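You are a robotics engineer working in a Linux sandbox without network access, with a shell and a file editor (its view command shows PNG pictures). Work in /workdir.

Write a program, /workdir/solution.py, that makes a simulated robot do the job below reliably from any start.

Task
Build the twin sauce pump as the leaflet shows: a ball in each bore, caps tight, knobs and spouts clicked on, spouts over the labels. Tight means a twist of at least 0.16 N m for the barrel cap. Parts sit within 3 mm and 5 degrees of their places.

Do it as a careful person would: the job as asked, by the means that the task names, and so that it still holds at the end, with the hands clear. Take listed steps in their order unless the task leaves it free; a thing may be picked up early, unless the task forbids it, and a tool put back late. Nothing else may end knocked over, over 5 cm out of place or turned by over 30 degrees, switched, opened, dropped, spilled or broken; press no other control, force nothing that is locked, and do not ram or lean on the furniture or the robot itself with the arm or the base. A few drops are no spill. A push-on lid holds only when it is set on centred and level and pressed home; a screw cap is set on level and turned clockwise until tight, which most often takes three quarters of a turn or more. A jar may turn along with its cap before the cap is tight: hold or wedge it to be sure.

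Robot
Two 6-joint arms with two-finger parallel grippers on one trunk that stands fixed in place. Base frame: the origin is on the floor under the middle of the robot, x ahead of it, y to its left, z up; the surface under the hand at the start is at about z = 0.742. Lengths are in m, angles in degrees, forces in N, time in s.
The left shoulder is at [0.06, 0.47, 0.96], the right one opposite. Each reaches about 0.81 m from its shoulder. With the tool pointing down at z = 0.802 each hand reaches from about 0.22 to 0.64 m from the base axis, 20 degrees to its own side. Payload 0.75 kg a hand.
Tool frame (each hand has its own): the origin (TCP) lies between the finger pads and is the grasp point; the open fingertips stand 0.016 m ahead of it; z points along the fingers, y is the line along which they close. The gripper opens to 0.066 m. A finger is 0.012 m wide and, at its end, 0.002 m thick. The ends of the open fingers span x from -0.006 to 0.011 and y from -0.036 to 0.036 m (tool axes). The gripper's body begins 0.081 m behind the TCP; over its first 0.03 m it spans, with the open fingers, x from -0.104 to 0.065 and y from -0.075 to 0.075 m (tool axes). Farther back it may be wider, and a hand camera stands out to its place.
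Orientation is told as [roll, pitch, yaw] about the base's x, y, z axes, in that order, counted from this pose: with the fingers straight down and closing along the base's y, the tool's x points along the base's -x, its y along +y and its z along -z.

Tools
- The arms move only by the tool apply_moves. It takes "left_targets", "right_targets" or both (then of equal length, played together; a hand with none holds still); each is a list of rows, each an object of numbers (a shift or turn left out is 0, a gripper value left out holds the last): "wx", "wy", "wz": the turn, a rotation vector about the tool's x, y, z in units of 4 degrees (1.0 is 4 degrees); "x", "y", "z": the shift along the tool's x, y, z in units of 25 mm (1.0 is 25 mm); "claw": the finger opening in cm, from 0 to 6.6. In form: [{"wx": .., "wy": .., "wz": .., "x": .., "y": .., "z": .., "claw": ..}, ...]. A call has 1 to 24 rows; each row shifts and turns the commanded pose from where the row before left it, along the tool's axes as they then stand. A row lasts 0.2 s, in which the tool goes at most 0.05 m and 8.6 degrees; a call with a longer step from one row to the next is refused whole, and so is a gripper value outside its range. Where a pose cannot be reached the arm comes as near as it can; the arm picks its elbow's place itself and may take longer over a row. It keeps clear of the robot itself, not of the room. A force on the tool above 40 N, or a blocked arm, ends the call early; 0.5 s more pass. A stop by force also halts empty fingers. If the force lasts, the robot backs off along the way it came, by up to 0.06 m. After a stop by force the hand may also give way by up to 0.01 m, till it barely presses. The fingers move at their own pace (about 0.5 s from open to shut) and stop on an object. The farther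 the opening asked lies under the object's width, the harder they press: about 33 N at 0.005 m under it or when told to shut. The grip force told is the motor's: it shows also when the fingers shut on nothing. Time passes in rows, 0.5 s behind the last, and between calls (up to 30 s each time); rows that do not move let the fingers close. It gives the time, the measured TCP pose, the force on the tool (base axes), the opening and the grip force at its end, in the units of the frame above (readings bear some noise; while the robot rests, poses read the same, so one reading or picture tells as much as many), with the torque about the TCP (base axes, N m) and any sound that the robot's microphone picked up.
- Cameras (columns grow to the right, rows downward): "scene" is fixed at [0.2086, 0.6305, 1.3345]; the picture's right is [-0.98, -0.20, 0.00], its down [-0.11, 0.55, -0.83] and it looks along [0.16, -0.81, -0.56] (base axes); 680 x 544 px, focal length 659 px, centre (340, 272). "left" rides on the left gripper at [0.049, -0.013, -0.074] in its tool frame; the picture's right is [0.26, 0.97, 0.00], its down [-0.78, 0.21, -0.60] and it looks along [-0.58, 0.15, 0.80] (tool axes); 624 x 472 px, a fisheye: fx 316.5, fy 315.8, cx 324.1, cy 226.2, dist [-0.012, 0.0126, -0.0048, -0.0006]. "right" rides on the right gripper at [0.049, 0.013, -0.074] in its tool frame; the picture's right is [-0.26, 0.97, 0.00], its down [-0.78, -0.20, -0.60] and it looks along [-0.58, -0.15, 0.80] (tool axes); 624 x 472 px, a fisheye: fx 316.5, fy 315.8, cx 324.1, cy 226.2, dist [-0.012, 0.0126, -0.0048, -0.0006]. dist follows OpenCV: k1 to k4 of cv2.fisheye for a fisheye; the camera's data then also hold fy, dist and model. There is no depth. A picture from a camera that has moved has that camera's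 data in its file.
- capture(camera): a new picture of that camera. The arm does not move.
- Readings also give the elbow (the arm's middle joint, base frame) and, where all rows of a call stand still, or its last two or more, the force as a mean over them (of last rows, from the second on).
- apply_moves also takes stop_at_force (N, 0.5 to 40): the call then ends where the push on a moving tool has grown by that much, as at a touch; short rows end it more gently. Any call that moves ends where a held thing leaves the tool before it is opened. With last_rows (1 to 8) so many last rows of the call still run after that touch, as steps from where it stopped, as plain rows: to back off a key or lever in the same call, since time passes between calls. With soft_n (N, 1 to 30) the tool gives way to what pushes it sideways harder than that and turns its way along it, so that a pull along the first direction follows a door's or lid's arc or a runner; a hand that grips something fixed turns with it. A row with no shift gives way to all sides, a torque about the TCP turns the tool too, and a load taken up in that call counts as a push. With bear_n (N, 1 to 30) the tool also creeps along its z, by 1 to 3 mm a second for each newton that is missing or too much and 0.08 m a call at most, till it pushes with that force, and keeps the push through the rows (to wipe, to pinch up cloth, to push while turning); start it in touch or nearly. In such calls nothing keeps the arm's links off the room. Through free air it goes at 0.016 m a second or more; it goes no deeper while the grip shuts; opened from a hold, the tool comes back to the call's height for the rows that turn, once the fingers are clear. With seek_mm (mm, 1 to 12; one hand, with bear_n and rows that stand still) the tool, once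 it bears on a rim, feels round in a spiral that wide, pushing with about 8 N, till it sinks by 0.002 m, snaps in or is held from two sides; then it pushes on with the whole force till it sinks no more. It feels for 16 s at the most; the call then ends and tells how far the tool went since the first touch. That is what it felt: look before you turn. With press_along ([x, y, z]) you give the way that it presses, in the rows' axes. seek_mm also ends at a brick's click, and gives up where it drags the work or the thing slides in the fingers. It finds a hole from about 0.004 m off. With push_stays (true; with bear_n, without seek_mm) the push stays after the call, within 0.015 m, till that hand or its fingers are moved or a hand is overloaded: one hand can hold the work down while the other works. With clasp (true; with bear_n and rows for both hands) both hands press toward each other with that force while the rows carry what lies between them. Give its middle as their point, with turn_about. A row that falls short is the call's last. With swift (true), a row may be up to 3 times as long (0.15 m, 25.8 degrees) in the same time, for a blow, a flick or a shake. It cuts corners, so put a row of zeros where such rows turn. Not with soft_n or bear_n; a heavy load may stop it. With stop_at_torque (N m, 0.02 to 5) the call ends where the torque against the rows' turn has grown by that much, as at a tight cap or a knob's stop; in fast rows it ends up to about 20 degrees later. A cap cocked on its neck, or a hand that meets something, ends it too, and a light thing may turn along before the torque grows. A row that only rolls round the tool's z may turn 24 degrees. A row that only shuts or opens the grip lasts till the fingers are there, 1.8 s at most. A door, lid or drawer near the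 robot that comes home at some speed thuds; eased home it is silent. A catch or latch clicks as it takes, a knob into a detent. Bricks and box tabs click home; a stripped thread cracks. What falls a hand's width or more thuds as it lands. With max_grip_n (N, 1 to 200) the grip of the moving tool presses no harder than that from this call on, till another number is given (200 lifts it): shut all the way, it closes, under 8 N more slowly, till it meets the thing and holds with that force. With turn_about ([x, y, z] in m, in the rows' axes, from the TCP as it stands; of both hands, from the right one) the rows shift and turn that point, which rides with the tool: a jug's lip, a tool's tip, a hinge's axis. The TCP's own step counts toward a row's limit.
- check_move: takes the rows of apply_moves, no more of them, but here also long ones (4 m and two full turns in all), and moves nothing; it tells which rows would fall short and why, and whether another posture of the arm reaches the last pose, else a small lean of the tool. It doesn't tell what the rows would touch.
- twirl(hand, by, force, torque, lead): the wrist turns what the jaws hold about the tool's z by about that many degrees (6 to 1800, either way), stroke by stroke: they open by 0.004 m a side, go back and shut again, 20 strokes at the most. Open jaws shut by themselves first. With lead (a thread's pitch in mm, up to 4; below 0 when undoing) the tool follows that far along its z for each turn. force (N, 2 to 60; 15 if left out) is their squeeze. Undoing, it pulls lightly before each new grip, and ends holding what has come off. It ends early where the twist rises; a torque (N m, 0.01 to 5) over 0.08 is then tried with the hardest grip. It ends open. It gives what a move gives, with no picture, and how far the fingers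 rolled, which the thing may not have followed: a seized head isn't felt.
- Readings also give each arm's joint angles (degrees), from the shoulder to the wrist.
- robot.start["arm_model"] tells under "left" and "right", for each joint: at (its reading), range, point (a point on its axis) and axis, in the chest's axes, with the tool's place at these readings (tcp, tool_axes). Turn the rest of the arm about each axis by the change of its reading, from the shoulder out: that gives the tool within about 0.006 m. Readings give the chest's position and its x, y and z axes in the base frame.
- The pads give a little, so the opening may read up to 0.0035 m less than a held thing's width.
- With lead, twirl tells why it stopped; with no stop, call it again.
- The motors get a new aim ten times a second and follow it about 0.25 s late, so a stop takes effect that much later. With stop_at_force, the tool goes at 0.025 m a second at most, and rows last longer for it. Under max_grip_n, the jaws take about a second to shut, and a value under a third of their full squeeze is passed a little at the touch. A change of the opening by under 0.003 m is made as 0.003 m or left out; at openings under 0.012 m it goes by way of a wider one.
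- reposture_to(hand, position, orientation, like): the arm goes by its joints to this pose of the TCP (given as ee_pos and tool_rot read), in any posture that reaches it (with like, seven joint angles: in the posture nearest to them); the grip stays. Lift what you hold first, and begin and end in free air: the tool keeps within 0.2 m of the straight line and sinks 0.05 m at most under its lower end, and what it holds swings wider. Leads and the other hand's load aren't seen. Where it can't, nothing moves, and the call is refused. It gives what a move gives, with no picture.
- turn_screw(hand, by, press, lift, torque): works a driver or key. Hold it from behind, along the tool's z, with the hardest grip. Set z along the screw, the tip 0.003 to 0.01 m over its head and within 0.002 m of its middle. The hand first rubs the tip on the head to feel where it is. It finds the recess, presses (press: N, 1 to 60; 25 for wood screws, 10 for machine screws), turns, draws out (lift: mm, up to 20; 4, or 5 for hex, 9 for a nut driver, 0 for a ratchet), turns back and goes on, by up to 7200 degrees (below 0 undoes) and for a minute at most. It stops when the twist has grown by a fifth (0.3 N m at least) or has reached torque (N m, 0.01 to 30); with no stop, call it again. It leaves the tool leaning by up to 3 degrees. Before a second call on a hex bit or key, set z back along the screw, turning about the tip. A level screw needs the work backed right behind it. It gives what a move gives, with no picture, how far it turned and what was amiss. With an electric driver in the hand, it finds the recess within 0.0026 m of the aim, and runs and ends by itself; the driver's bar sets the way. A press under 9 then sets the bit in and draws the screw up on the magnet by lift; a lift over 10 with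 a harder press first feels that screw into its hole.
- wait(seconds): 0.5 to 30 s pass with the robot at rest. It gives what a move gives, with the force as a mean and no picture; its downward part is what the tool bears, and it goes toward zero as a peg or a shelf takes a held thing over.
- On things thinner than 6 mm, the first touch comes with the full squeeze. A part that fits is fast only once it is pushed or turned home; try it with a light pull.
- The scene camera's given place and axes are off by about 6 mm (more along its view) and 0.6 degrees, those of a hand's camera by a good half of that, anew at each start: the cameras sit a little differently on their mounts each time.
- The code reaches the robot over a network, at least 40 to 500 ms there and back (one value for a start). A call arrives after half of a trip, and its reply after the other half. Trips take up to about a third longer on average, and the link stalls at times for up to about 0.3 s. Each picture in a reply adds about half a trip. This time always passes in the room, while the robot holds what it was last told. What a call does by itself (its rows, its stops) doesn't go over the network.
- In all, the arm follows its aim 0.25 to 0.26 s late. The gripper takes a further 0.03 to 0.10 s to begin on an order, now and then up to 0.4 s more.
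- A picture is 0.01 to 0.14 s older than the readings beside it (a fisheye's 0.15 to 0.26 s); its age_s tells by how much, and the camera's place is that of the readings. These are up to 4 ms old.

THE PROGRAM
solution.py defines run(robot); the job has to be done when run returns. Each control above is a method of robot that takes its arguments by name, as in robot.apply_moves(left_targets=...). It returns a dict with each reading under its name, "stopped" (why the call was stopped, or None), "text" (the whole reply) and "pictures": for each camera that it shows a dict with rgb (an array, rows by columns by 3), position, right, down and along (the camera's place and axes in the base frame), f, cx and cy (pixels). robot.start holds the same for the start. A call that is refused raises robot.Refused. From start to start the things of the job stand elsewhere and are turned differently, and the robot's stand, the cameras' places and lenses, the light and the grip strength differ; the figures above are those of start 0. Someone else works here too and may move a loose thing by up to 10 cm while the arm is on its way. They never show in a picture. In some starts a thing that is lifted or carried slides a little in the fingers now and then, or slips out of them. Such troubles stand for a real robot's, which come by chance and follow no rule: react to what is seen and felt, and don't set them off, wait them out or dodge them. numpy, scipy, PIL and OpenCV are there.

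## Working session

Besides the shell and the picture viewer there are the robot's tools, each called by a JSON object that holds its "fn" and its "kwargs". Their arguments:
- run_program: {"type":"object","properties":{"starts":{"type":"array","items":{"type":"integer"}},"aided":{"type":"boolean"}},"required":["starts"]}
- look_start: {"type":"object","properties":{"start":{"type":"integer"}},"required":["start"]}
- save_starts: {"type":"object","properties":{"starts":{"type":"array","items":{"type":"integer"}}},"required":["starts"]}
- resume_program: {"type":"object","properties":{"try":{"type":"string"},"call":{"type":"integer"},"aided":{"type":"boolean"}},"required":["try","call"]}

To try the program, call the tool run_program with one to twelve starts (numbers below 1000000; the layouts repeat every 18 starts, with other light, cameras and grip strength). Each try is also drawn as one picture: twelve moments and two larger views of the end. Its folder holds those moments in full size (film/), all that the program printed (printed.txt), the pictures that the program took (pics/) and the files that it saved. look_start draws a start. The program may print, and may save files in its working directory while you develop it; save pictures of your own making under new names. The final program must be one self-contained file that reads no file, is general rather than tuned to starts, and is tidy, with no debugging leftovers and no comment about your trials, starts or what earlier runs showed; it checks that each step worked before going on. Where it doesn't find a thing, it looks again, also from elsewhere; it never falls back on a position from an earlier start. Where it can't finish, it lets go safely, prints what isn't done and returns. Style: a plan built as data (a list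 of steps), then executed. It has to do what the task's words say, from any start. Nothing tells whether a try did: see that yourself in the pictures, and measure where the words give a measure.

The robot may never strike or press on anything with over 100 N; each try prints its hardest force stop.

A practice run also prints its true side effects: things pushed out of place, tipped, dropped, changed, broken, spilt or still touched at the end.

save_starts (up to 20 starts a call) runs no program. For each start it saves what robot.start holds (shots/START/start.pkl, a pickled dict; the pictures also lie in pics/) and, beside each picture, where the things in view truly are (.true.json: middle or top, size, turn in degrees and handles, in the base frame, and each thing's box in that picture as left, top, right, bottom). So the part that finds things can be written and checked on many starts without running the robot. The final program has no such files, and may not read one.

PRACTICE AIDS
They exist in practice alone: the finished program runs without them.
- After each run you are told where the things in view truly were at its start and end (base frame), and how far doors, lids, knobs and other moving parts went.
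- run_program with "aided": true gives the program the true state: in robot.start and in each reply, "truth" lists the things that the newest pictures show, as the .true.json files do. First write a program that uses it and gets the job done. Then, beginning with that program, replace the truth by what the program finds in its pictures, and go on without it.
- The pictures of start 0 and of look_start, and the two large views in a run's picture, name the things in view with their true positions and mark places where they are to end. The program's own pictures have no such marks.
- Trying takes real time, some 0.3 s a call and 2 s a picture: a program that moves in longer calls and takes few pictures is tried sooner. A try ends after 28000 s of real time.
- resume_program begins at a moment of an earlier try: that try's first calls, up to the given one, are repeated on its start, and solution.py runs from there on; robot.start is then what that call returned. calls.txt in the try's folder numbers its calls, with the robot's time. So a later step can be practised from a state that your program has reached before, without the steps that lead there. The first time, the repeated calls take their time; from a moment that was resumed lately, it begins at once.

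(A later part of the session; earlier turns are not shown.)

```bash
cd /workdir && cat src/g_grips.py src/h_station.py
```

```text
# ---------------------------------------------------------------------------------------------
# Choosing how to hold a part and where to put it down on the way
# ---------------------------------------------------------------------------------------------

HEADINGS = np.arange(0, 360, 15) * DEG
SUMS = np.add.outer(range(len(HEADINGS)), range(len(HEADINGS))) % len(HEADINGS)
LEANS = np.array([0, 10, -10, 18, -18, 26, -26, 33, -33, 40, -40, 46, 52]) * DEG
OVER = 36 * MM              # the pads look at a part from this far above its top
RELAY_COST = 4              # what it counts to put a part down and take it anew
TIPPING_TILT = 54 * DEG     # from here a loosely held part can be rolled onto its foot


@dataclass(eq=False)
class Part:
    kind: Kind
    pose: np.ndarray
    built: bool = False

    @property
    def place(self):
        return placed(self.pose, self.kind.grip * Z)

    @property
    def middle(self):
        return placed(self.pose, self.kind.shape.middle)

    @property
    def tilt(self):
        return angle(self.pose[:3, 2], Z)

    @property
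    def lying(self):
        return self.tilt > 25 * DEG

    @property
    def top(self):
        return placed(self.pose, self.kind.shape.skin)[:, 2].max()


@dataclass
class Move:
    """A way for an arm to take a part and to bring it to a pose."""
    cost: float
    arm: Arm = None
    taking: np.ndarray = None       # the tool's poses
    setting: np.ndarray = None


def cheapest(moves):
    return min(moves, key=lambda move: move.cost, default=Move(np.inf))


def gape(kind, beside=6 * MM):
    return min(kind.width + 2 * beside * (0.7 if kind is BALL else 1), WIDEST)


def strain(lean, cant=0.0):
    """What it counts to lean the hand along its heading, and to cant it sideways."""
    return (lean / (24 * DEG)) ** 2 + (cant / (12 * DEG)) ** 2


def effort(arm, room, kind, tool, rise):
    """How awkward it is to hold a part at a tool pose and to rise from there; inf if it is impossible."""
    joints = arm.joints_for(tool)
    slack = min(arm.slack(tool), arm.slack(raised(tool, rise)))
    if slack < 0 or fingers_at(tool, gape(kind))[:, 2].min() < -1 * MM:
        return np.inf
    clearance = min(room.clearance(tool, gape(kind)), room.clearance(raised(tool, rise), gape(kind, 15 * MM)) - 2 * MM)
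    if clearance < -6 * MM:
        return np.inf
    shortfalls = (12 - clearance / MM) / 6, (3 - clearance / MM) / 1.5, (12 - slack / DEG) / 12, (52 - joints[2] / DEG) / 16
    return np.square(np.maximum(shortfalls, 0)).sum() + np.abs(joints[[3, 5]]) @ [0.3, 0.1]


class Site:
    """A place to take a part from or to bring it to. Its frame lies where the pads hold the part."""

    def __init__(self, room, kind, frame, rise, part=None):
        self.room, self.kind, self.frame, self.rise, self.part = room, kind, frame, rise, part
        cants = [0, 11, -11] if kind is BALL else [0, 14, -14, 20, -20, 26, -26] if part and part.lying else [0]
        self.slants = sorted(((lean, cant * DEG) for lean in LEANS for cant in cants), key=lambda slant: strain(*slant))
        self.known = {}

    @classmethod
    def of(cls, room, part, rise=0):
        axis = part.pose[:3, 2]
        axes = turn(np.arctan2(-axis[1], -axis[0]) * Z) if part.lying else part.pose[:3, :3]
        return cls(room, part.kind, pose(part.place, axes), max(rise, part.top + OVER - part.place[2]), part)

    @classmethod
    def finest(cls, room, part, arms):
        """The site of a loose part. Where a round one is hard to get at, the headings in between are tried too."""
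        site = cls.of(room, part)
        if part.kind is SPOUT or part.lying or site.easiest(arms).cost < RELAY_COST:
            return site
        others = [cls.of(room, replace(part, pose=part.pose @ spun(share * HEADINGS[1] * Z))) for share in (1 / 3, 2 / 3)]
        return min([site] + others, key=lambda site: site.easiest(arms).cost)

    def tool(self, index, lean, cant=0.0):
        slanted = spun(HEADINGS[index % len(HEADINGS)] * Z) @ spun(cant * X) @ pointing(np.zeros(3), 0, lean)
        return self.frame @ slanted @ pose(-HOLD)

    def misfit(self, tool):
        """0 where the jaws meet the part squarely on its round sides and pass it freely on their way down."""
        if self.part is None or (self.kind is not SPOUT and not self.part.lying):
            return 0
        if abs(tool[:3, 1] @ self.part.pose[:3, 2]) > np.sin(6.5 * DEG):
            return np.inf
        swept = np.vstack([fingers_at(raised(tool, lift), gape(self.kind, 5.5 * MM)) for lift in np.arange(0, 40, 5) * MM])
        gap = self.kind.shape.gap(placed(inverse(self.part.pose), swept))
        return max(3 - gap / (1.5 * MM), 0) ** 2 if gap > 1 * MM else np.inf

    def efforts(self, arm, lean, cant=0.0):
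        """The effort of a grip with this slant, for each heading."""
        if (arm, lean, cant) not in self.known:
            tools = [self.tool(k, lean, cant) for k in range(len(HEADINGS))]
            efforts = [effort(arm, self.room, self.kind, tool, self.rise) for tool in tools]
            self.known[arm, lean, cant] = np.array([cost + self.misfit(tool) if cost < np.inf else cost
                                                    for tool, cost in zip(tools, efforts)])
        return self.known[arm, lean, cant]

    def easiest(self, arms):
        """The easiest grip."""
        best = Move(np.inf)
        for slant in self.slants:
            for arm in arms:
                if strain(*slant) < best.cost:
                    efforts = self.efforts(arm, *slant)
                    best = cheapest([best, Move(strain(*slant) + efforts.min(), arm, self.tool(efforts.argmin(), *slant))])
        return best


def carries(arms, start, end, turns=range(len(HEADINGS)), bound=np.inf):
    """The easiest way from one site to another for each turn about the vertical, as far as it matters."""
    moves = [Move(np.inf)] * len(HEADINGS)
    for slant in start.slants:
        for arm in arms:
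            limit = min(bound, RELAY_COST / 4 + min(moves[k].cost for k in turns)) - strain(*slant)
            if limit <= 0 or start.efforts(arm, *slant).min() >= limit:
                continue
            costs = strain(*slant) + start.efforts(arm, *slant)[:, None] + end.efforts(arm, *slant)[SUMS]
            for k in turns:
                first = costs[:, k].argmin()
                if costs[first, k] < moves[k].cost:
                    moves[k] = Move(costs[first, k], arm, start.tool(first, *slant), end.tool(first + k, *slant))
    return moves


def direct(arms, start, end):
    """The easiest way from one site to another in one grip. A ball may be turned over on the way."""
    if start.kind is BALL:
        grips = [(start.easiest([arm]), end.easiest([arm])) for arm in arms]
        return cheapest(replace(first, cost=first.cost + last.cost, setting=last.taking) for first, last in grips)
    return cheapest(carries(arms, start, end, [0]) if start.kind is SPOUT else carries(arms, start, end))


def relay(arms, start, spots, onward):
    """The first leg of the easiest way by one of the spots; onward gives a spot's cost for each turn."""
    best = Move(np.inf)
    for spot in spots:
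        moves = carries(arms, start, spot, bound=best.cost - RELAY_COST)
        if cheapest(moves).cost < np.inf:
            best = cheapest([best] + [replace(move, cost=move.cost + RELAY_COST + rest) for move, rest in zip(moves, onward(spot))])
    return best


def onward_to(arms, end):
    def costs(spot):
        moves = carries(arms, spot, end)
        return [moves[-k].cost if end.kind is SPOUT else cheapest(moves).cost for k in range(len(HEADINGS))]
    return costs


def righting(arms, start, spots, onward):
    """The easiest way to take a lying part and to put it down tipped up far enough. Its turn there is chance."""
    tilt = start.part.tilt
    change, moves = min(tilt, max(tilt - TIPPING_TILT, 60 * DEG)), {spot: Move(np.inf) for spot in spots}
    for first, sign in ((0, 1), (len(HEADINGS) // 2, -1)):
        for lean in LEANS[np.abs(LEANS - sign * change / 2) < 16 * DEG]:
            other = lean - sign * change
            for arm in arms:
                taking = start.efforts(arm, lean)[first] + ((lean + other) / (20 * DEG)) ** 2
                for spot in spots:
                    if taking < moves[spot].cost:
                        costs = taking + spot.efforts(arm, other)
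                        move = Move(costs.min(), arm, start.tool(first, lean), spot.tool(costs.argmin(), other))
                        moves[spot] = cheapest([moves[spot], move])
    best = Move(np.inf)
    for spot in sorted(spots, key=lambda spot: moves[spot].cost):
        if moves[spot].cost < best.cost:
            best = cheapest([best, replace(moves[spot], cost=moves[spot].cost + np.minimum(onward(spot), 8).mean())])
    return best


def onward_to_righting(arms):
    return lambda spot: np.min([spot.efforts(arm, 40 * DEG) for arm in arms], axis=0) + 3


def longest_stroke(arms, site):
    """The arm, the lean and the headings (as indices, clockwise) with which a cap is best turned."""
    best = (np.inf, None, 0, [])
    for lean in LEANS:
        for arm in arms:
            if strain(lean) >= best[0]:
                continue
            efforts = site.efforts(arm, lean)
            joints = [arm.joints_for(site.tool(k, lean)) for k in range(len(HEADINGS))]
            for first in np.flatnonzero(efforts < np.inf):
                stroke = [first]
                while len(stroke) < 22:
                    here, following = stroke[-1], (stroke[-1] - 1) % len(HEADINGS)
                    if efforts[following] == np.inf or np.abs(joints[following] - joints[here]).max() > 40 * DEG:
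                        break
                    stroke.append(following)
                    cost = strain(lean) + efforts[stroke].max() + 16 / (len(stroke) - 1)
                    if cost < best[0]:
                        best = (cost, arm, lean, list(stroke))
    return best[1:]



# ---------------------------------------------------------------------------------------------
# The station as the robot knows it
# ---------------------------------------------------------------------------------------------

HOLDER_X, HOLDER_Y, STAND_TOP, HOLDER_TOP = 120 * MM, 245 * MM, 12 * MM, 33 * MM
HOLDERS = [(HOLDER_X, side * HOLDER_Y, 19 * MM, HOLDER_TOP) for side in (-1, 1)]
HOLDER_SHAPE = Shape(cores=[post(12, 28, 19, x / MM, y / MM) for x, y, _, _ in HOLDERS])
# The two stands, and the next station's cups and leaflet.
FIXED_BLOCKS = [(0.122, 0.195, 0.023, 0.073, STAND_TOP), (0.122, -0.195, 0.023, 0.073, STAND_TOP),
                (0, -0.6, 0.155, 0.258, 0.08), (0.4, -0.7, 0.213, 0.3, LEAFLET_TOP)]
ON_TABLE = (GRID[..., 0] > -0.215) & (np.abs(GRID[..., 1]) < 0.322)
SPOTS = np.array([(x, y, 0) for x in np.arange(-0.15, 0.07, 0.015) for y in np.arange(-0.255, 0.26, 0.015)])
TRUNK_FRONT, TRUNK_TOP = 0.123, -0.128      # the edge of the robot's own platform, from a shoulder
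# Poses of the left hand (the right one mirrors them). Lookouts: x, y in the base frame, heading,
# lean. Pump views: heading from the line of the arm, lean, roll, distance. Survey: x, y on the mat.
LOOKOUTS = [(0.30, 0.13, -10, 10), (0.36, 0.10, -35, 18), (0.28, 0.04, 0, 25), (0.38, 0.22, -50, 15)]
PUMP_VIEWS = [(0, 20, 0, 0.28), (25, 25, 0, 0.26), (55, 30, 0, 0.26), (30, 20, -60, 0.24), (0, 15, -80, 0.24),
              (0, 45, 0, 0.30), (-35, 30, 0, 0.24), (-10, 20, 70, 0.24), (0, 5, 0, 0.22)]
SURVEY = [(-0.14, 0.08), (-0.14, 0.24), (0.02, 0.26), (0.17, 0.25), (0.17, 0.08)]


class Station:
    """The two arms, the parts and the free room between them."""

    def __init__(self, robot):
        self.arms = [Arm(robot, name) for name in ("left", "right")]
        self.pump = pose()
        self.parts = [Part(PLUNGER, pose((x, y, STAND_TOP))) for x, y, _, _ in HOLDERS]
        self.leaflet = (-0.3, 0.3)
        self.working = None

    def room(self, *without, planned=()):
        """The room as it is but for some parts, and with some that are yet to be built in."""
        parts = [part for part in [*self.parts, *planned] if part not in without]
        posts = HOLDERS + PUMP.posts(self.pump) + [post for part in parts for post in part.kind.shape.posts(part.pose)]
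        plate = (*self.pump[:2, 3], 0.056, 0.09, 0.006)
        shoulder = max((arm.base for arm in self.arms if arm.sightings), key=lambda base: base[0])
        trunk = (shoulder[0] - 0.2, 0, 0.2 + TRUNK_FRONT, 1, shoulder[2] + TRUNK_TOP)
        return Room(posts, FIXED_BLOCKS + [plate, trunk], self.leaflet)

    def spots(self, room, kind, height, count=12):
        """Free places on the mat where a part may be put down, spread as widely as they go."""
        gaps = room.gaps(SPOTS) - (62 * MM if kind is SPOUT else kind.width / 2 + 24 * MM)
        free = SPOTS[gaps >= min(0, np.sort(gaps)[-4])]
        chosen = [free[np.linalg.norm(free - [-0.1, 0, 0], axis=1).argmin()]]
        while len(chosen) < min(count, len(free)):
            chosen.append(free[np.linalg.norm(free[:, None] - chosen, axis=2).min(1).argmax()])
        return [Site(room, kind, pose(place + height * Z), kind.height + OVER - height) for place in chosen]

    # Moving about

    def park(self, arm):
        rest = pointing(arm.base * [1, 1, 0] + [0.21, -arm.side * 0.05, 0.28], 0)
        if len(arm.sightings):
            arm.travel(self.room().route(arm, rest))
        else:
            arm.travel(arm.swing(arm.joints, arm.joints_for(rest)))

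    def go(self, arm, goal, held=None):
        """Moves a hand through free air, with the other one out of its way."""
        if self.working not in (None, arm):
            self.park(self.working)
        self.working = arm
        load = placed(arm.load, held.kind.shape.skin) if held else None
        arm.travel(self.room(held).route(arm, goal, load), rest=3)

    def vantage(self, arm, target, distance, heading, lean=0.0, roll=0.0):
        """A free pose that looks at the target, leaning as little more as needed; or None."""
        room = self.room()
        for more in np.arange(0, 45, 5) * DEG:
            goal = arm.facing(target, distance, heading, lean + more, roll)
            if arm.slack(goal) > 2 * DEG and room.clearance(goal, arm.opening) > 0.02 and placed(goal, PAD)[2] > 0.04:
                return goal
        return None

    def peer(self, target, distance, lean=0.0):
        """A picture of the target by the arm that gets there best, or None."""
        for arm in sorted(self.arms, key=lambda arm: np.linalg.norm(arm.base - target) - 0.1 * (arm is self.working)):
            for heading in (arm.heading(target), 0):
                goal = self.vantage(arm, target, distance, heading, lean)
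                if goal is not None:
                    self.go(arm, goal)
                    return arm.look()
        return None

    # Calibrating

    def sight_pump(self, arm, view, guess, spread):
        view.locate(arm.tool_at(view.joints), arm.mount())
        fit = fit_shape(PUMP, guess, [view], spread, (10, 8, 6, 4, 3, 2, 2))
        if fit.match < 0.72 or fit.count < 280:
            return False
        arm.sightings.append((view.joints, view.camera, fit))
        arm.calibrate()
        return True

    def find_pump(self, arm):
        """Finds the hand's fingers and then the pump, from lookouts high above the table."""
        views = []
        for x, y, heading, lean in LOOKOUTS:
            goal = pointing([x, arm.side * y, 0.27], arm.side * heading * DEG, lean * DEG)
            arm.travel(arm.swing(arm.joints, arm.joints_for(goal)), rest=3)
            views.append(arm.look())
            if len(views) < 2:
                continue
            arm.fingers = fit_fingers([arm.first_picture] + [view.picture for view in views], arm.nominal_mount)
            arm.errors[12:18] = between(arm.fingers.pose, pose())
            found = []
            for view in views:
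                view.locate(view.tool, arm.mount())
                found.append((*find_labels(view, np.array([0.4, 0, 0.005]), 0.22, np.arange(-14, 15, 2) * DEG), view))
            for merit, guess, view in sorted(found, key=lambda entry: -entry[0]):
                if arm.fingers.match > 0.6 and merit > 0.2 and self.sight_pump(arm, view, guess, spread_of(20, 6)):
                    return
        raise Trouble(f"the {arm.name} camera does not find the pump")

    def calibrate(self, arm):
        """Looks at the pump from many sides, and then over the arm's half of the mat."""
        self.find_pump(arm)
        self.working, views = arm, []
        middle = 30 * MM * Z
        wishes = [(middle, distance, arm.heading(middle) + arm.side * heading * DEG, lean * DEG, arm.side * roll * DEG)
                  for heading, lean, roll, distance in PUMP_VIEWS]
        wishes += [(np.array([x, arm.side * y, 0]), 0.33, -arm.side * 10 * DEG) for x, y in SURVEY]
        for wish in wishes:
            goal = self.vantage(arm, *wish)
            if goal is None:
                continue
            self.go(arm, goal)
            views.append(arm.look())
            guess = pose()
            if len(arm.sightings) < 4:
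                merit, found = find_labels(views[-1], np.array([-0.047, 0, 0.005]), 0.05, np.arange(-8, 9, 2) * DEG)
                guess = found if merit > 0.3 else guess
            self.sight_pump(arm, views[-1], guess, spread_of(12, 4))
        if len(arm.sightings) < 5:
            raise Trouble(f"the {arm.name} camera does not see the pump well enough")
        for view in views:
            view.locate(arm.tool_at(view.joints), arm.mount())
        self.park(arm)
        self.working = None
        return views

    # Keeping track of things

    def search(self, kinds, views):
        """The likeliest parts of these kinds on the free table (a kind for each part), with their likeness."""
        room = self.room()
        free = ON_TABLE & (room.gaps(GRID.reshape(-1, 3)).reshape(ON_TABLE.shape) > 4 * MM)
        candidates = []
        for kind in dict.fromkeys(kinds):
            count, reach, spacing = (4, 21 * MM, 3 * MM) if kind is SPOUT else (7, 0.4 * kind.width + 3 * MM, 1.5 * MM)
            for place in likely_places(kind, views, free, len(kinds) + 4):
                seen_in = best_views(views, place + kind.shape.middle[2] * Z, 0.7 * kind.shape.span, count)
                merit, frame = locate(kind, [pose(place) @ rest for rest in kind.rests], seen_in, reach, spacing)
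                candidates.append((merit, Part(kind, frame)))
        wanted, found = list(kinds), []
        for merit, part in sorted(candidates, key=lambda candidate: -candidate[0]):
            apart = all(np.hypot(*(part.middle - other.middle)[:2]) > (part.kind.width + other.kind.width) / 2 for _, other in found)
            if part.kind in wanted and apart and room.gaps(part.middle[None] * [1, 1, 0]) > min(0.4 * part.kind.width, 8 * MM):
                wanted.remove(part.kind)
                found.append((merit, part))
        return found

    def survey(self, kinds):
        """Calibrates the arms, and finds the leaflet and the loose parts."""
        self.park(self.arms[1])
        views = [view for arm in self.arms for view in self.calibrate(arm)]
        self.leaflet = find_leaflet(views)
        for looks in (("red", "yellow"), ("dark", "light"), ("shiny",)):
            self.parts += [part for _, part in self.search([kind for kind in kinds if kind.look in looks], views)]

    def seek(self, kind, near):
        """Looks for a part that is not where it was thought to be: near that place, then all over the table."""
        views, found = [], []
        close = [near * [1, 1, 0] + shift for shift in 0.07 * np.array([X, Y, -X, -Y])]
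        halves = [[np.array([x, side * y, 0]) for x, y in SURVEY] for side in sorted((1, -1), key=lambda side: -side * near[1])]
        for targets, distance in ((close, 0.24), (halves[0], 0.3), (halves[1], 0.3)):
            for arm in self.arms:
                arm.jaws(WIDEST)
            views += [view for view in (self.peer(target, distance) for target in targets) if view]
            found = self.search([kind], views) if views else []
            if found and found[0][0] > 0.55:
                break
        if not found or found[0][0] < 0.33:
            raise Trouble(f"a {kind.name} is not to be found")
        self.parts.append(found[0][1])
        return found[0][1]

    def others(self, part):
        """The shapes that may hide a part, or the pump if no part is named."""
        fixed = [(HOLDER_SHAPE, pose())] + ([(PUMP, self.pump)] if part else [])
        return fixed + [(other.kind.shape, other.pose) for other in self.parts if other is not part]

    def sight(self, part, view):
        """Measures a loose part in a close picture; tells whether it is there."""
        kind, guesses = part.kind, [part.pose]
        if kind is BALL:
            merit, frame = locate(kind, guesses, [view], 14 * MM, 0.5 * MM)
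            part.pose = frame
            return merit > 0.5
        if kind is SPOUT:
            guesses += [pose(part.middle * [1, 1, 0]) @ rest for rest in kind.rests]
        if kind is not PLUNGER:
            reach, spacing = (24 * MM, 2 * MM) if kind is SPOUT else (14 * MM, 1 * MM)
            located = sorted((locate(kind, [guess], [view], reach, spacing) for guess in guesses), key=lambda entry: -entry[0])
            guesses = [frame for merit, frame in located[:4] if merit > 0.25]
        spread = spread_of((2, 2, 1), (5, 5, 8 if kind is SPOUT else 0.01))
        fits = [fit_shape(kind.shape, guess, [view], spread_about(guess, pose(placed(guess, kind.shape.middle)), spread),
                          (8, 6, 4, 3, 2, 2), self.others(part)) for guess in guesses]
        fit = max(fits, key=lambda fit: fit.match, default=None)
        if fit is None or fit.match < (0.3 if kind is PLUNGER else 0.5):
            return False
        part.pose = fit.pose
        if part.tilt < 9 * DEG:
            upright = levelled(part.pose, kind.shape.middle)
            spread = spread_of((2, 2, 0.5), (0.1, 0.1, 3 if kind is SPOUT else 0.01))
            part.pose = fit_shape(kind.shape, upright, [view], spread, (3, 2, 2), self.others(part)).pose
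        return True

    def track_pump(self, view):
        """Follows the pump, which stands loose on the mat."""
        others, spread = self.others(None), spread_of((3, 3, 0.3), (0.1, 0.1, 2))
        fit = fit_shape(PUMP, self.pump, [view], spread, (6, 4, 3, 2, 2), others)
        if fit.count < 150:
            return
        if fit.match < 0.5:
            _, guess = find_labels(view, self.pump[:3, 3], 0.18, np.arange(-30, 31, 2) * DEG)
            fit = fit_shape(PUMP, self.pump if guess is None else guess, [view], spread_of(8, 3), (10, 8, 6, 4, 3, 2, 2), others)
            if fit.match < 0.5:
                return
        moved = levelled(fit.pose)
        moved[2, 3] = 0
        for part in self.parts:
            if part.built:
                part.pose = moved @ inverse(self.pump) @ part.pose
        self.pump = moved
```

```bash
cd /workdir && cat src/i_builder.py
```

```text
# ---------------------------------------------------------------------------------------------
# Building
# ---------------------------------------------------------------------------------------------

HOVER = 26 * MM             # a part waits this far above the place where it first touches
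CARRY = 55 * MM             # a part is lifted this high before it is carried off
RETRY_OFFSETS = np.array([(0, 0, 0), (0, 0, 0), (0, 0.8, 0), (0, -0.8, 0), (0.8, 0, 0), (-0.8, 0, 0)]) * MM
# How a part may have slid or hinged in the fingers, along and about the tool's axes.
SLIPS = [np.zeros(6)] + [sign * spread_of(*slip) for sign in (-1, 1) for slip in
                         (((5, 0, 0), 0), ((0, 0, 5), 0), ((0, 0, 12), 0), (0, (0, 8, 0)), (0, (0, 18, 0)))]
SPOUT_TURNS = np.array([0, 7, -7, 14, -14, 21, -21, 30, -30]) * DEG
PINCH_FORCES, TOP_FORCES = (8, 12, 16, 20), (12, 17, 21, 24, 27)
SCREW_FORCE = 11
TIGHT_TWIST = 2 * DEG       # the wrist gives way this far at about 0.3 N m


@dataclass(frozen=True)
class Seat:
    """A part's place on the pump, with the heights of its foot there."""
    kind: Kind
    x: float
    y: float
    entries: tuple      # where it has to find a hole or a rod
    rest: float         # where it comes to rest when it is set on
    home: float         # where it is in the end

    def pose(self, height):
        return pose(np.array([self.x, self.y, height]) * MM)


class Builder:
    """Takes the parts, builds them in and checks them."""

    def __init__(self, robot):
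        self.station = Station(robot)
        self.arms = self.station.arms
        self.held = None
        self.seated = {}            # the part on each seat
        self.fastened = set()

    # Handling a part

    def grasp(self, arm, part, tool):
        """Comes down round a part from above and shuts the jaws on it."""
        kind = part.kind
        arm.jaws(gape(kind))
        arm.approach(raised(tool, part.top + 8 * MM - part.place[2]), HOLD, 10 * MM)
        if not arm.lower(tool, HOLD, 9 * MM, 7 * MM) and arm.height(HOLD) > placed(tool, HOLD)[2] + 2.5 * MM:
            raise Trouble(f"the fingers do not get down beside the {kind.name}")
        self.shut(arm, part)

    def shut(self, arm, part):
        arm.jaws(0, part.kind.squeeze)
        if not self.holds(arm, part):
            raise Trouble(f"the jaws miss the {part.kind.name}")
        load = inverse(arm.tool) @ part.pose
        arm.load = pose(-placed(load, part.kind.grip * Z)[1] * Y) @ load

    def holds(self, arm, part):
        return -4 * MM < arm.opening - part.kind.width < 2 * MM

    def take(self, arm, part, grip):
        """Looks at a part and takes it; False if it lies so differently that the grip has to be chosen anew."""
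        expected = part.pose
        arm.jaws(gape(part.kind, 15 * MM))
        self.station.go(arm, raised(expected @ grip, part.top + OVER - part.place[2]))
        if not self.station.sight(part, arm.look()):
            self.station.parts.remove(part)
            self.station.seek(part.kind, placed(expected, part.kind.shape.middle))
            return False
        change = between(expected @ grip, part.pose @ grip)
        if np.linalg.norm(change[:3]) > 6 * MM or np.linalg.norm(change[3:]) > 7 * DEG:
            return False
        self.grasp(arm, part, part.pose @ grip)
        self.held = part
        arm.rise(arm.load[:3, 3], CARRY + part.pose[2, 3])
        return True

    def measure(self, arm, part):
        """Finds in a picture how the held part sits in the fingers, and where the pump is."""
        kind, station, view = part.kind, self.station, arm.look()
        if not self.holds(arm, part):
            raise Trouble(f"the {kind.name} has slipped")
        if kind is not BALL:
            frame, hold = arm.tool @ arm.load, arm.tool @ pose(HOLD)

            def fitted(guess, spread, reaches):
                return fit_shape(kind.shape, guess, [view], spread_about(guess, hold, spread), reaches, station.others(part))

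            guesses = [hold @ nudge(slip) @ inverse(hold) @ frame for slip in SLIPS]
            guesses += [frame @ spun(by * Z) for by in SPOUT_TURNS[1:] if kind is SPOUT]
            guesses += [frame @ pose(by * MM * Z) for by in (20, 30, 40) if kind is PLUNGER]
            kept = fitted(frame, spread_of((1.2, 0.3, 0.8), (0.5, 1.5, 1.5)), (5, 4, 3, 2, 2))
            slid = max((fitted(guess, spread_of((2.5, 0.4, 2.5), (0.7, 5, 4)), (10, 8, 6, 4, 3, 2, 2)) for guess in guesses),
                       key=lambda fit: fit.match)
            fit = slid if slid.match > kept.match + (0.25 if kind.shape.ragged else 0.1) else kept
            if fit.match < 0.4:
                raise Trouble(f"the {kind.name} sits askew in the fingers")
            arm.load = inverse(arm.tool) @ fit.pose
        lay, part.pose = part.pose, arm.tool @ arm.load
        station.track_pump(view)
        part.pose = lay

    def hover(self, arm, part, goal):
        """Carries the held part to a pose and measures it there."""
        self.station.go(arm, goal @ inverse(arm.load), part)
        self.measure(arm, part)

    def release(self, arm, part, top):
        """Opens the jaws and lifts them clear of what reaches up to the top."""
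        arm.jaws(gape(part.kind, 5 * MM))
        self.held = arm.load = None
        arm.rise(HOLD, top + OVER - 8 * MM)

    def put_down(self, arm, part, goal):
        """Puts the held part on the table. One that is still tilted is rolled onto its foot."""
        kind, tilt = part.kind, angle(goal[:3, 2], Z)
        goal = kind.grounded(levelled(goal, kind.grip * Z) if tilt < 15 * DEG else goal)
        self.hover(arm, part, raised(goal, 35 * MM))
        tool, foot = goal @ inverse(arm.load), arm.load[:3, 3]
        arm.approach(raised(tool, 8 * MM), foot)
        arm.lower(raised(tool, -1 * MM), foot, 5 * MM, 4 * MM, steered=False)
        part.pose = arm.tool @ arm.load
        if 15 * DEG < tilt < TIPPING_TILT + 12 * DEG:
            self.roll_up(arm, part)
        part.pose = kind.grounded(part.pose)
        self.release(arm, part, part.top)

    def roll_up(self, arm, part):
        """Loosens the grip till the part hinges in it, and leads it over its rim onto its foot."""
        up = part.pose[:3, 2]
        hinge = unit(np.cross(up, Z))
        rim = part.pose[:3, 3] + part.kind.width / 2 * np.cross(up, hinge)
        arm.jaws(0, 4)
        start = arm.tool_at(arm.wish)
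        reach = placed(arm.tool, HOLD) - rim
        turns = np.linspace(0, part.tilt - 8 * DEG, 10)[1:]
        arm.follow([arm.joints_for(pose(turn(hinge * by) @ reach - reach - MM * Z) @ start) for by in turns], rest=1)
        part.pose = pose(rim) @ spun(hinge * part.tilt) @ pose(-rim) @ part.pose

    def set_aside(self, arm, part):
        """Puts the held part back where it was, or else upright on a free spot."""
        kind, room = part.kind, self.station.room(part)
        goals = [spot.frame @ spun(heading * Z) for spot in self.station.spots(room, kind, 0) for heading in HEADINGS]
        goals += [part.pose] if kind is not PLUNGER else []
        costs = [effort(arm, room, kind, goal @ inverse(arm.load), 35 * MM) + 5 * np.linalg.norm((goal - part.pose)[:3, 3])
                 for goal in goals]
        if min(costs) == np.inf:
            raise Trouble(f"there is no place to put the {kind.name}")
        self.put_down(arm, part, goals[np.argmin(costs)])

    def recover(self):
        """After trouble, lifts the hand clear; puts back what it still holds, and looks for what it has lost."""
        station, arm, part = self.station, self.station.working, self.held
        if arm is None:
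            return
        if arm.push.any():
            arm.bear(HOLD, 0)
        if part and arm.opening > part.kind.width / 2:
            foot = arm.load[:3, 3]
            below = station.room(part).summit(placed(arm.tool, foot), part.kind.width / 2)
            arm.rise(foot, max(arm.height(foot), below + HOVER))
            self.set_aside(arm, part)
            return
        self.held = arm.load = None
        arm.jaws(min(arm.opening + 12 * MM, WIDEST))
        place = placed(arm.tool, HOLD)
        arm.rise(HOLD, max(place[2], station.room().summit(place, 30 * MM) + OVER))
        if part:
            station.parts.remove(part)
            station.seek(part.kind, place)

    # Getting a part to the pump

    def loose(self, seat):
        """The loose parts that fit a seat, those on its own side first."""
        parts = [part for part in self.station.parts if part.kind is seat.kind and not part.built]
        return sorted(parts, key=lambda part: -part.place[1] * seat.y)

    def site(self, room, seat):
        part = Part(seat.kind, self.station.pump @ seat.pose(seat.rest))
        return Site.of(room, part, (seat.entries[0] - seat.rest) * MM + HOVER)

    def next_move(self, part, seat):
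        """The move that brings a part to its seat or nearer to that, and whether it is the last one."""
        room, kind = self.station.room(part), part.kind
        start, end = Site.finest(room, part, self.arms), self.site(room, seat)
        if part.lying:
            spots = self.station.spots(room, kind, np.hypot(kind.grip, kind.width / 2))
            move, onward = righting(self.arms, start, spots, onward_to(self.arms, end)), onward_to_righting(self.arms)
        else:
            spots = self.station.spots(room, kind, kind.grip)
            move, onward = direct(self.arms, start, end), onward_to(self.arms, end)
        best = cheapest([move, relay(self.arms, start, spots, onward)]) if move.cost > RELAY_COST + 1.5 else move
        return best, best is move and not part.lying

    def carry_out(self, part, move):
        """Takes the part as the move says; gives the pose that it is to go to, or None."""
        grip = inverse(part.pose) @ move.taking
        if not self.take(move.arm, part, grip):
            return None
        goal = move.setting @ inverse(grip)
        if part.kind is BALL:
            upright = levelled(goal, BALL.grip * Z)
            move.arm.load, goal = move.arm.load @ inverse(goal) @ upright, upright
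        return goal

    def fetch(self, seat):
        """Takes a part so that it can go to the seat, by way of the table where that is needed."""
        part = None
        for _ in range(10):
            if not self.loose(seat):
                self.station.seek(seat.kind, self.station.pump[:3, 3])
            for part in sorted(self.loose(seat), key=lambda other: other is not part):
                move, last = self.next_move(part, seat)
                if move.cost < np.inf:
                    break
            else:
                raise Trouble(f"no hand gets at the {seat.kind.name}")
            goal = self.carry_out(part, move)
            if goal is not None and last:
                return move.arm, part, inverse(self.station.pump) @ goal
            if goal is not None:
                self.put_down(move.arm, part, goal)
        raise Trouble(f"the {seat.kind.name} does not come to hand")

    def slide_on(self, arm, part, seat, on_pump):
        """Lowers the held part from above its seat; tells whether it has gone on."""
        foot, arm.snapped = arm.load[:3, 3], False

        def tool(height):
            return raised(self.station.pump @ on_pump, (max(height, seat.rest) - seat.rest) * MM) @ inverse(arm.load)

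        arm.approach(tool(seat.entries[0] + 3), foot, 5 * MM)
        if all(arm.lower(tool(entry + 3), foot, 12 * MM, 6 * MM) and arm.lower(tool(entry - 4), foot, 3.5 * MM, 4 * MM)
               for entry in seat.entries):
            arm.lower(tool(seat.rest), foot, 12 * MM, 5 * MM, steered=False)
        if part.kind is BALL or arm.height(foot) > (seat.rest + 4) * MM:
            return self.holds(arm, part) and arm.height(foot) < (seat.rest + 4) * MM
        self.measure(arm, part)
        frame = arm.tool @ arm.load
        return frame[2, 3] < (seat.rest + 4.5) * MM and angle(frame[:3, 2], Z) < 8 * DEG

    def insert(self, seat):
        """Fetches a part and lowers it onto its seat; the hand still holds it there."""
        station = self.station
        arm, part, on_pump = self.fetch(seat)
        for offset in RETRY_OFFSETS:
            self.hover(arm, part, raised(station.pump @ on_pump, (seat.entries[0] - seat.rest) * MM + HOVER))
            if effort(arm, station.room(part), part.kind, station.pump @ on_pump @ inverse(arm.load), 0) == np.inf:
                break
            if self.slide_on(arm, part, seat, pose(offset) @ on_pump):
                part.pose, part.built = station.pump @ on_pump, True
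                self.seated[seat], self.held = part, None
                return arm, part
            arm.rise(arm.load[:3, 3], seat.entries[0] * MM + HOVER)
        raise Trouble(f"the {seat.kind.name} does not go on")

    def column(self, seat):
        """The height of all that stands on a seat's place."""
        return max(seat.entries[0] * MM, self.seated[seat].top)

    # Fastening

    def press(self, arm, seat, point, forces):
        """Presses harder and harder till the part snaps in."""
        for force in forces:
            if not arm.snapped:
                arm.bear(point, force)
        arm.bear(point, 0)
        if arm.snapped:
            self.fastened.add(seat)
            self.seated[seat].pose[2, 3] = seat.home * MM

    def press_on_top(self, seat):
        """Presses a part home with the fingertips, one on each side of its middle."""
        part = self.seated[seat]
        top, opening = (21 * MM, 20 * MM) if part.kind is SPOUT else (part.kind.height, 12 * MM)
        site = Site(self.station.room(part), part.kind, part.pose @ pose((top + 3.5 * MM) * Z), 40 * MM)
        headings = (0, len(HEADINGS) // 2) if part.kind is SPOUT else range(len(HEADINGS))
        move = cheapest(Move(strain(lean) + site.efforts(arm, lean)[k], arm, site.tool(k, lean))
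                        for lean in LEANS[:7] for arm in self.arms for k in headings)
        if move.cost == np.inf:
            raise Trouble(f"no hand gets on top of the {part.kind.name}")
        arm = move.arm
        self.station.go(arm, raised(move.taking, 40 * MM))
        arm.jaws(opening)
        arm.snapped = False
        arm.approach(raised(move.taking, 6 * MM), PAD, 10 * MM)
        arm.lower(raised(move.taking, -3 * MM), PAD, 4 * MM, 4 * MM, steered=False)
        self.press(arm, seat, PAD, TOP_FORCES)
        arm.rise(HOLD, self.column(seat) + OVER)

    def aim_spout(self, seat):
        """Turns a spout that is on its outlet till it points over its label."""
        station, part = self.station, self.seated[seat]
        move = direct(self.arms, Site.of(station.room(part), part), self.site(station.room(part), seat))
        if move.cost == np.inf:
            raise Trouble("no hand can turn the spout")
        arm = move.arm
        arm.jaws(gape(SPOUT))
        station.go(arm, raised(move.taking, part.top + OVER - part.place[2]))
        self.grasp(arm, part, move.taking)
        self.square(arm, part)
        self.release(arm, part, self.column(seat))

    def square(self, arm, part):
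        """Turns the held spout on its outlet till it is square with the pump."""
        for _ in range(4):
            skew = yaw(inverse(self.station.pump) @ arm.tool @ arm.load)
            if abs(skew) < 1.5 * DEG:
                return
            arm.swivel(arm.load[:3, 3], -skew)
            self.measure(arm, part)

    def stroke(self, arm, tools):
        """Turns the held cap through these poses under a push; gives the number of steps till it resists, or None."""
        arm.bear(HOLD, SCREW_FORCE)
        idle, level = arm.twist(), arm.tool_at(arm.wish)[2, 3]
        for count, tool in enumerate(tools[1:], 1):
            level = min(level, arm.tool[2, 3])
            arm.follow(arm.line(raised(tool, level - tool[2, 3]), 8 * MM), rest=1)
            if arm.twist() - idle > TIGHT_TWIST:
                arm.swivel(HOLD, arm.twist() - idle)
                return count
        return None

    def tighten(self, seat):
        """Screws a cap down stroke by stroke, till it resists at once in a fresh grip."""
        station, part = self.station, self.seated[seat]
        arm, lean, indices = longest_stroke(self.arms, Site.of(station.room(part), part, self.column(seat) + 15 * MM - part.place[2]))
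        if arm is None:
            raise Trouble(f"no hand can turn the {part.kind.name}")

        def tools():
            site = Site.of(None, Part(part.kind, pose(part.pose[:3, 3]) @ spun(heading * Z)))
            return [site.tool(k, lean) @ pose(HOLD[0] * X) for k in indices]

        heading = yaw(part.pose)
        arm.jaws(gape(part.kind, 8 * MM))
        station.go(arm, raised(tools()[0], self.column(seat) + 15 * MM - part.place[2]))
        turned = 0
        while turned < 1200 * DEG:
            station.track_pump(arm.look())
            self.grasp(arm, part, tools()[0])
            count = self.stroke(arm, tools())
            steps = count or len(indices) - 1
            turned += steps * HEADINGS[1]
            part.pose[2, 3] = max(seat.home * MM, seat.rest * MM - turned / (2 * np.pi) * 3 * MM)
            arm.bear(HOLD, 0)
            arm.jaws(gape(part.kind, 8 * MM))
            arm.load = None
            if count is not None and count <= 2:
                arm.rise(HOLD, self.column(seat) + 20 * MM)
                self.fastened.add(seat)
                part.pose[2, 3] = seat.home * MM
                return
            arm.follow([arm.joints_for(raised(tool, 18 * MM)) for tool in tools()[steps::-1]], rest=3)
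        raise Trouble(f"the {part.kind.name} does not get tight")

    # Checking

    def inspect(self, seat, height):
        """Pictures of a seat: first from where the hand is, then from other sides."""
        station, place = self.station, placed(self.station.pump @ seat.pose(height), seat.kind.shape.middle)
        if seat.kind is not BALL and station.working:
            yield station.working.look()
        for lean in (-16, -8) if seat.kind is BALL else (10, 30):
            view = station.peer(place, 0.2, lean * DEG)
            if view:
                yield view

    def check(self, seat, height):
        """Makes sure by a picture that the part sits on its seat, at this height."""
        station, part = self.station, self.seated[seat]
        for view in self.inspect(seat, height):
            station.track_pump(view)
            part.pose = guess = station.pump @ seat.pose(height)
            if part.kind is BALL:
                return
            others = station.others(part)
            fit = max((fit_shape(part.kind.shape, guess @ spun(by * Z), [view], spread_of((1, 1, 2), (1, 1, 4)), (8, 6, 4, 3, 2, 2), others)
                       for by in (SPOUT_TURNS if part.kind is SPOUT else [0])), key=lambda fit: fit.match)
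            if fit.match > 0.45 and fit.count > 20:
                if part.kind is SPOUT:
                    part.pose = guess @ spun(yaw(inverse(guess) @ fit.pose) * Z)
                return
        print("CHECK FAILED", seat.kind.name)

    # The steps

    def get_ready(self, seats):
        self.station.survey([seat.kind for seat in seats if seat.kind is not PLUNGER])

    def make_room(self, seats):
        """Brings forward the parts that the pump will hem in once it has grown."""
        station = self.station
        planned = [Part(seat.kind, station.pump @ seat.pose(seat.home)) for seat in seats]
        for part in [part for part in station.parts if not part.built and part.kind is not PLUNGER]:
            last = max(k for k, seat in enumerate(seats) if seat.kind is part.kind)
            for _ in range(3):
                if part not in station.parts:
                    break
                start = Site.finest(station.room(part), part, self.arms)
                later = station.room(part, *[other for other in station.parts if other.kind is PLUNGER], planned=planned[:last])
                if Site.of(later, part).easiest(self.arms).cost <= start.easiest(self.arms).cost + RELAY_COST:
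                    break
                spots = station.spots(station.room(part, planned=planned[:last]), part.kind, part.kind.grip)
                move = relay(self.arms, start, spots, onward_to(self.arms, self.site(later, seats[last])))
                goal = self.carry_out(part, move) if move.cost < np.inf else None
                if goal is not None:
                    self.put_down(move.arm, part, goal)

    def set_on(self, seat):
        if seat not in self.seated:
            arm, part = self.insert(seat)
            self.release(arm, part, self.column(seat))
        self.check(seat, seat.home)

    def click_on(self, seat):
        if seat not in self.seated:
            arm, part = self.insert(seat)
            if part.kind is SPOUT:
                self.square(arm, part)
            self.press(arm, seat, arm.load[:3, 3], PINCH_FORCES)
            self.release(arm, part, self.column(seat))
        if seat not in self.fastened:
            self.check(seat, seat.rest)
            self.press_on_top(seat)
        self.check(seat, seat.home)
        if seat not in self.fastened:
            raise Trouble(f"the {seat.kind.name} does not click")
        for _ in range(3):
            if abs(yaw(inverse(self.station.pump) @ self.seated[seat].pose)) < 3 * DEG:
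                return
            self.aim_spout(seat)
            self.check(seat, seat.home)
        raise Trouble("the spout does not turn over its label")

    def screw_on(self, seat):
        if seat not in self.seated:
            arm, part = self.insert(seat)
            self.release(arm, part, self.column(seat))
            self.check(seat, seat.rest)
        if seat not in self.fastened:
            self.tighten(seat)
        self.check(seat, seat.home)

    def finish(self, _):
        if self.station.working:
            self.station.park(self.station.working)
```

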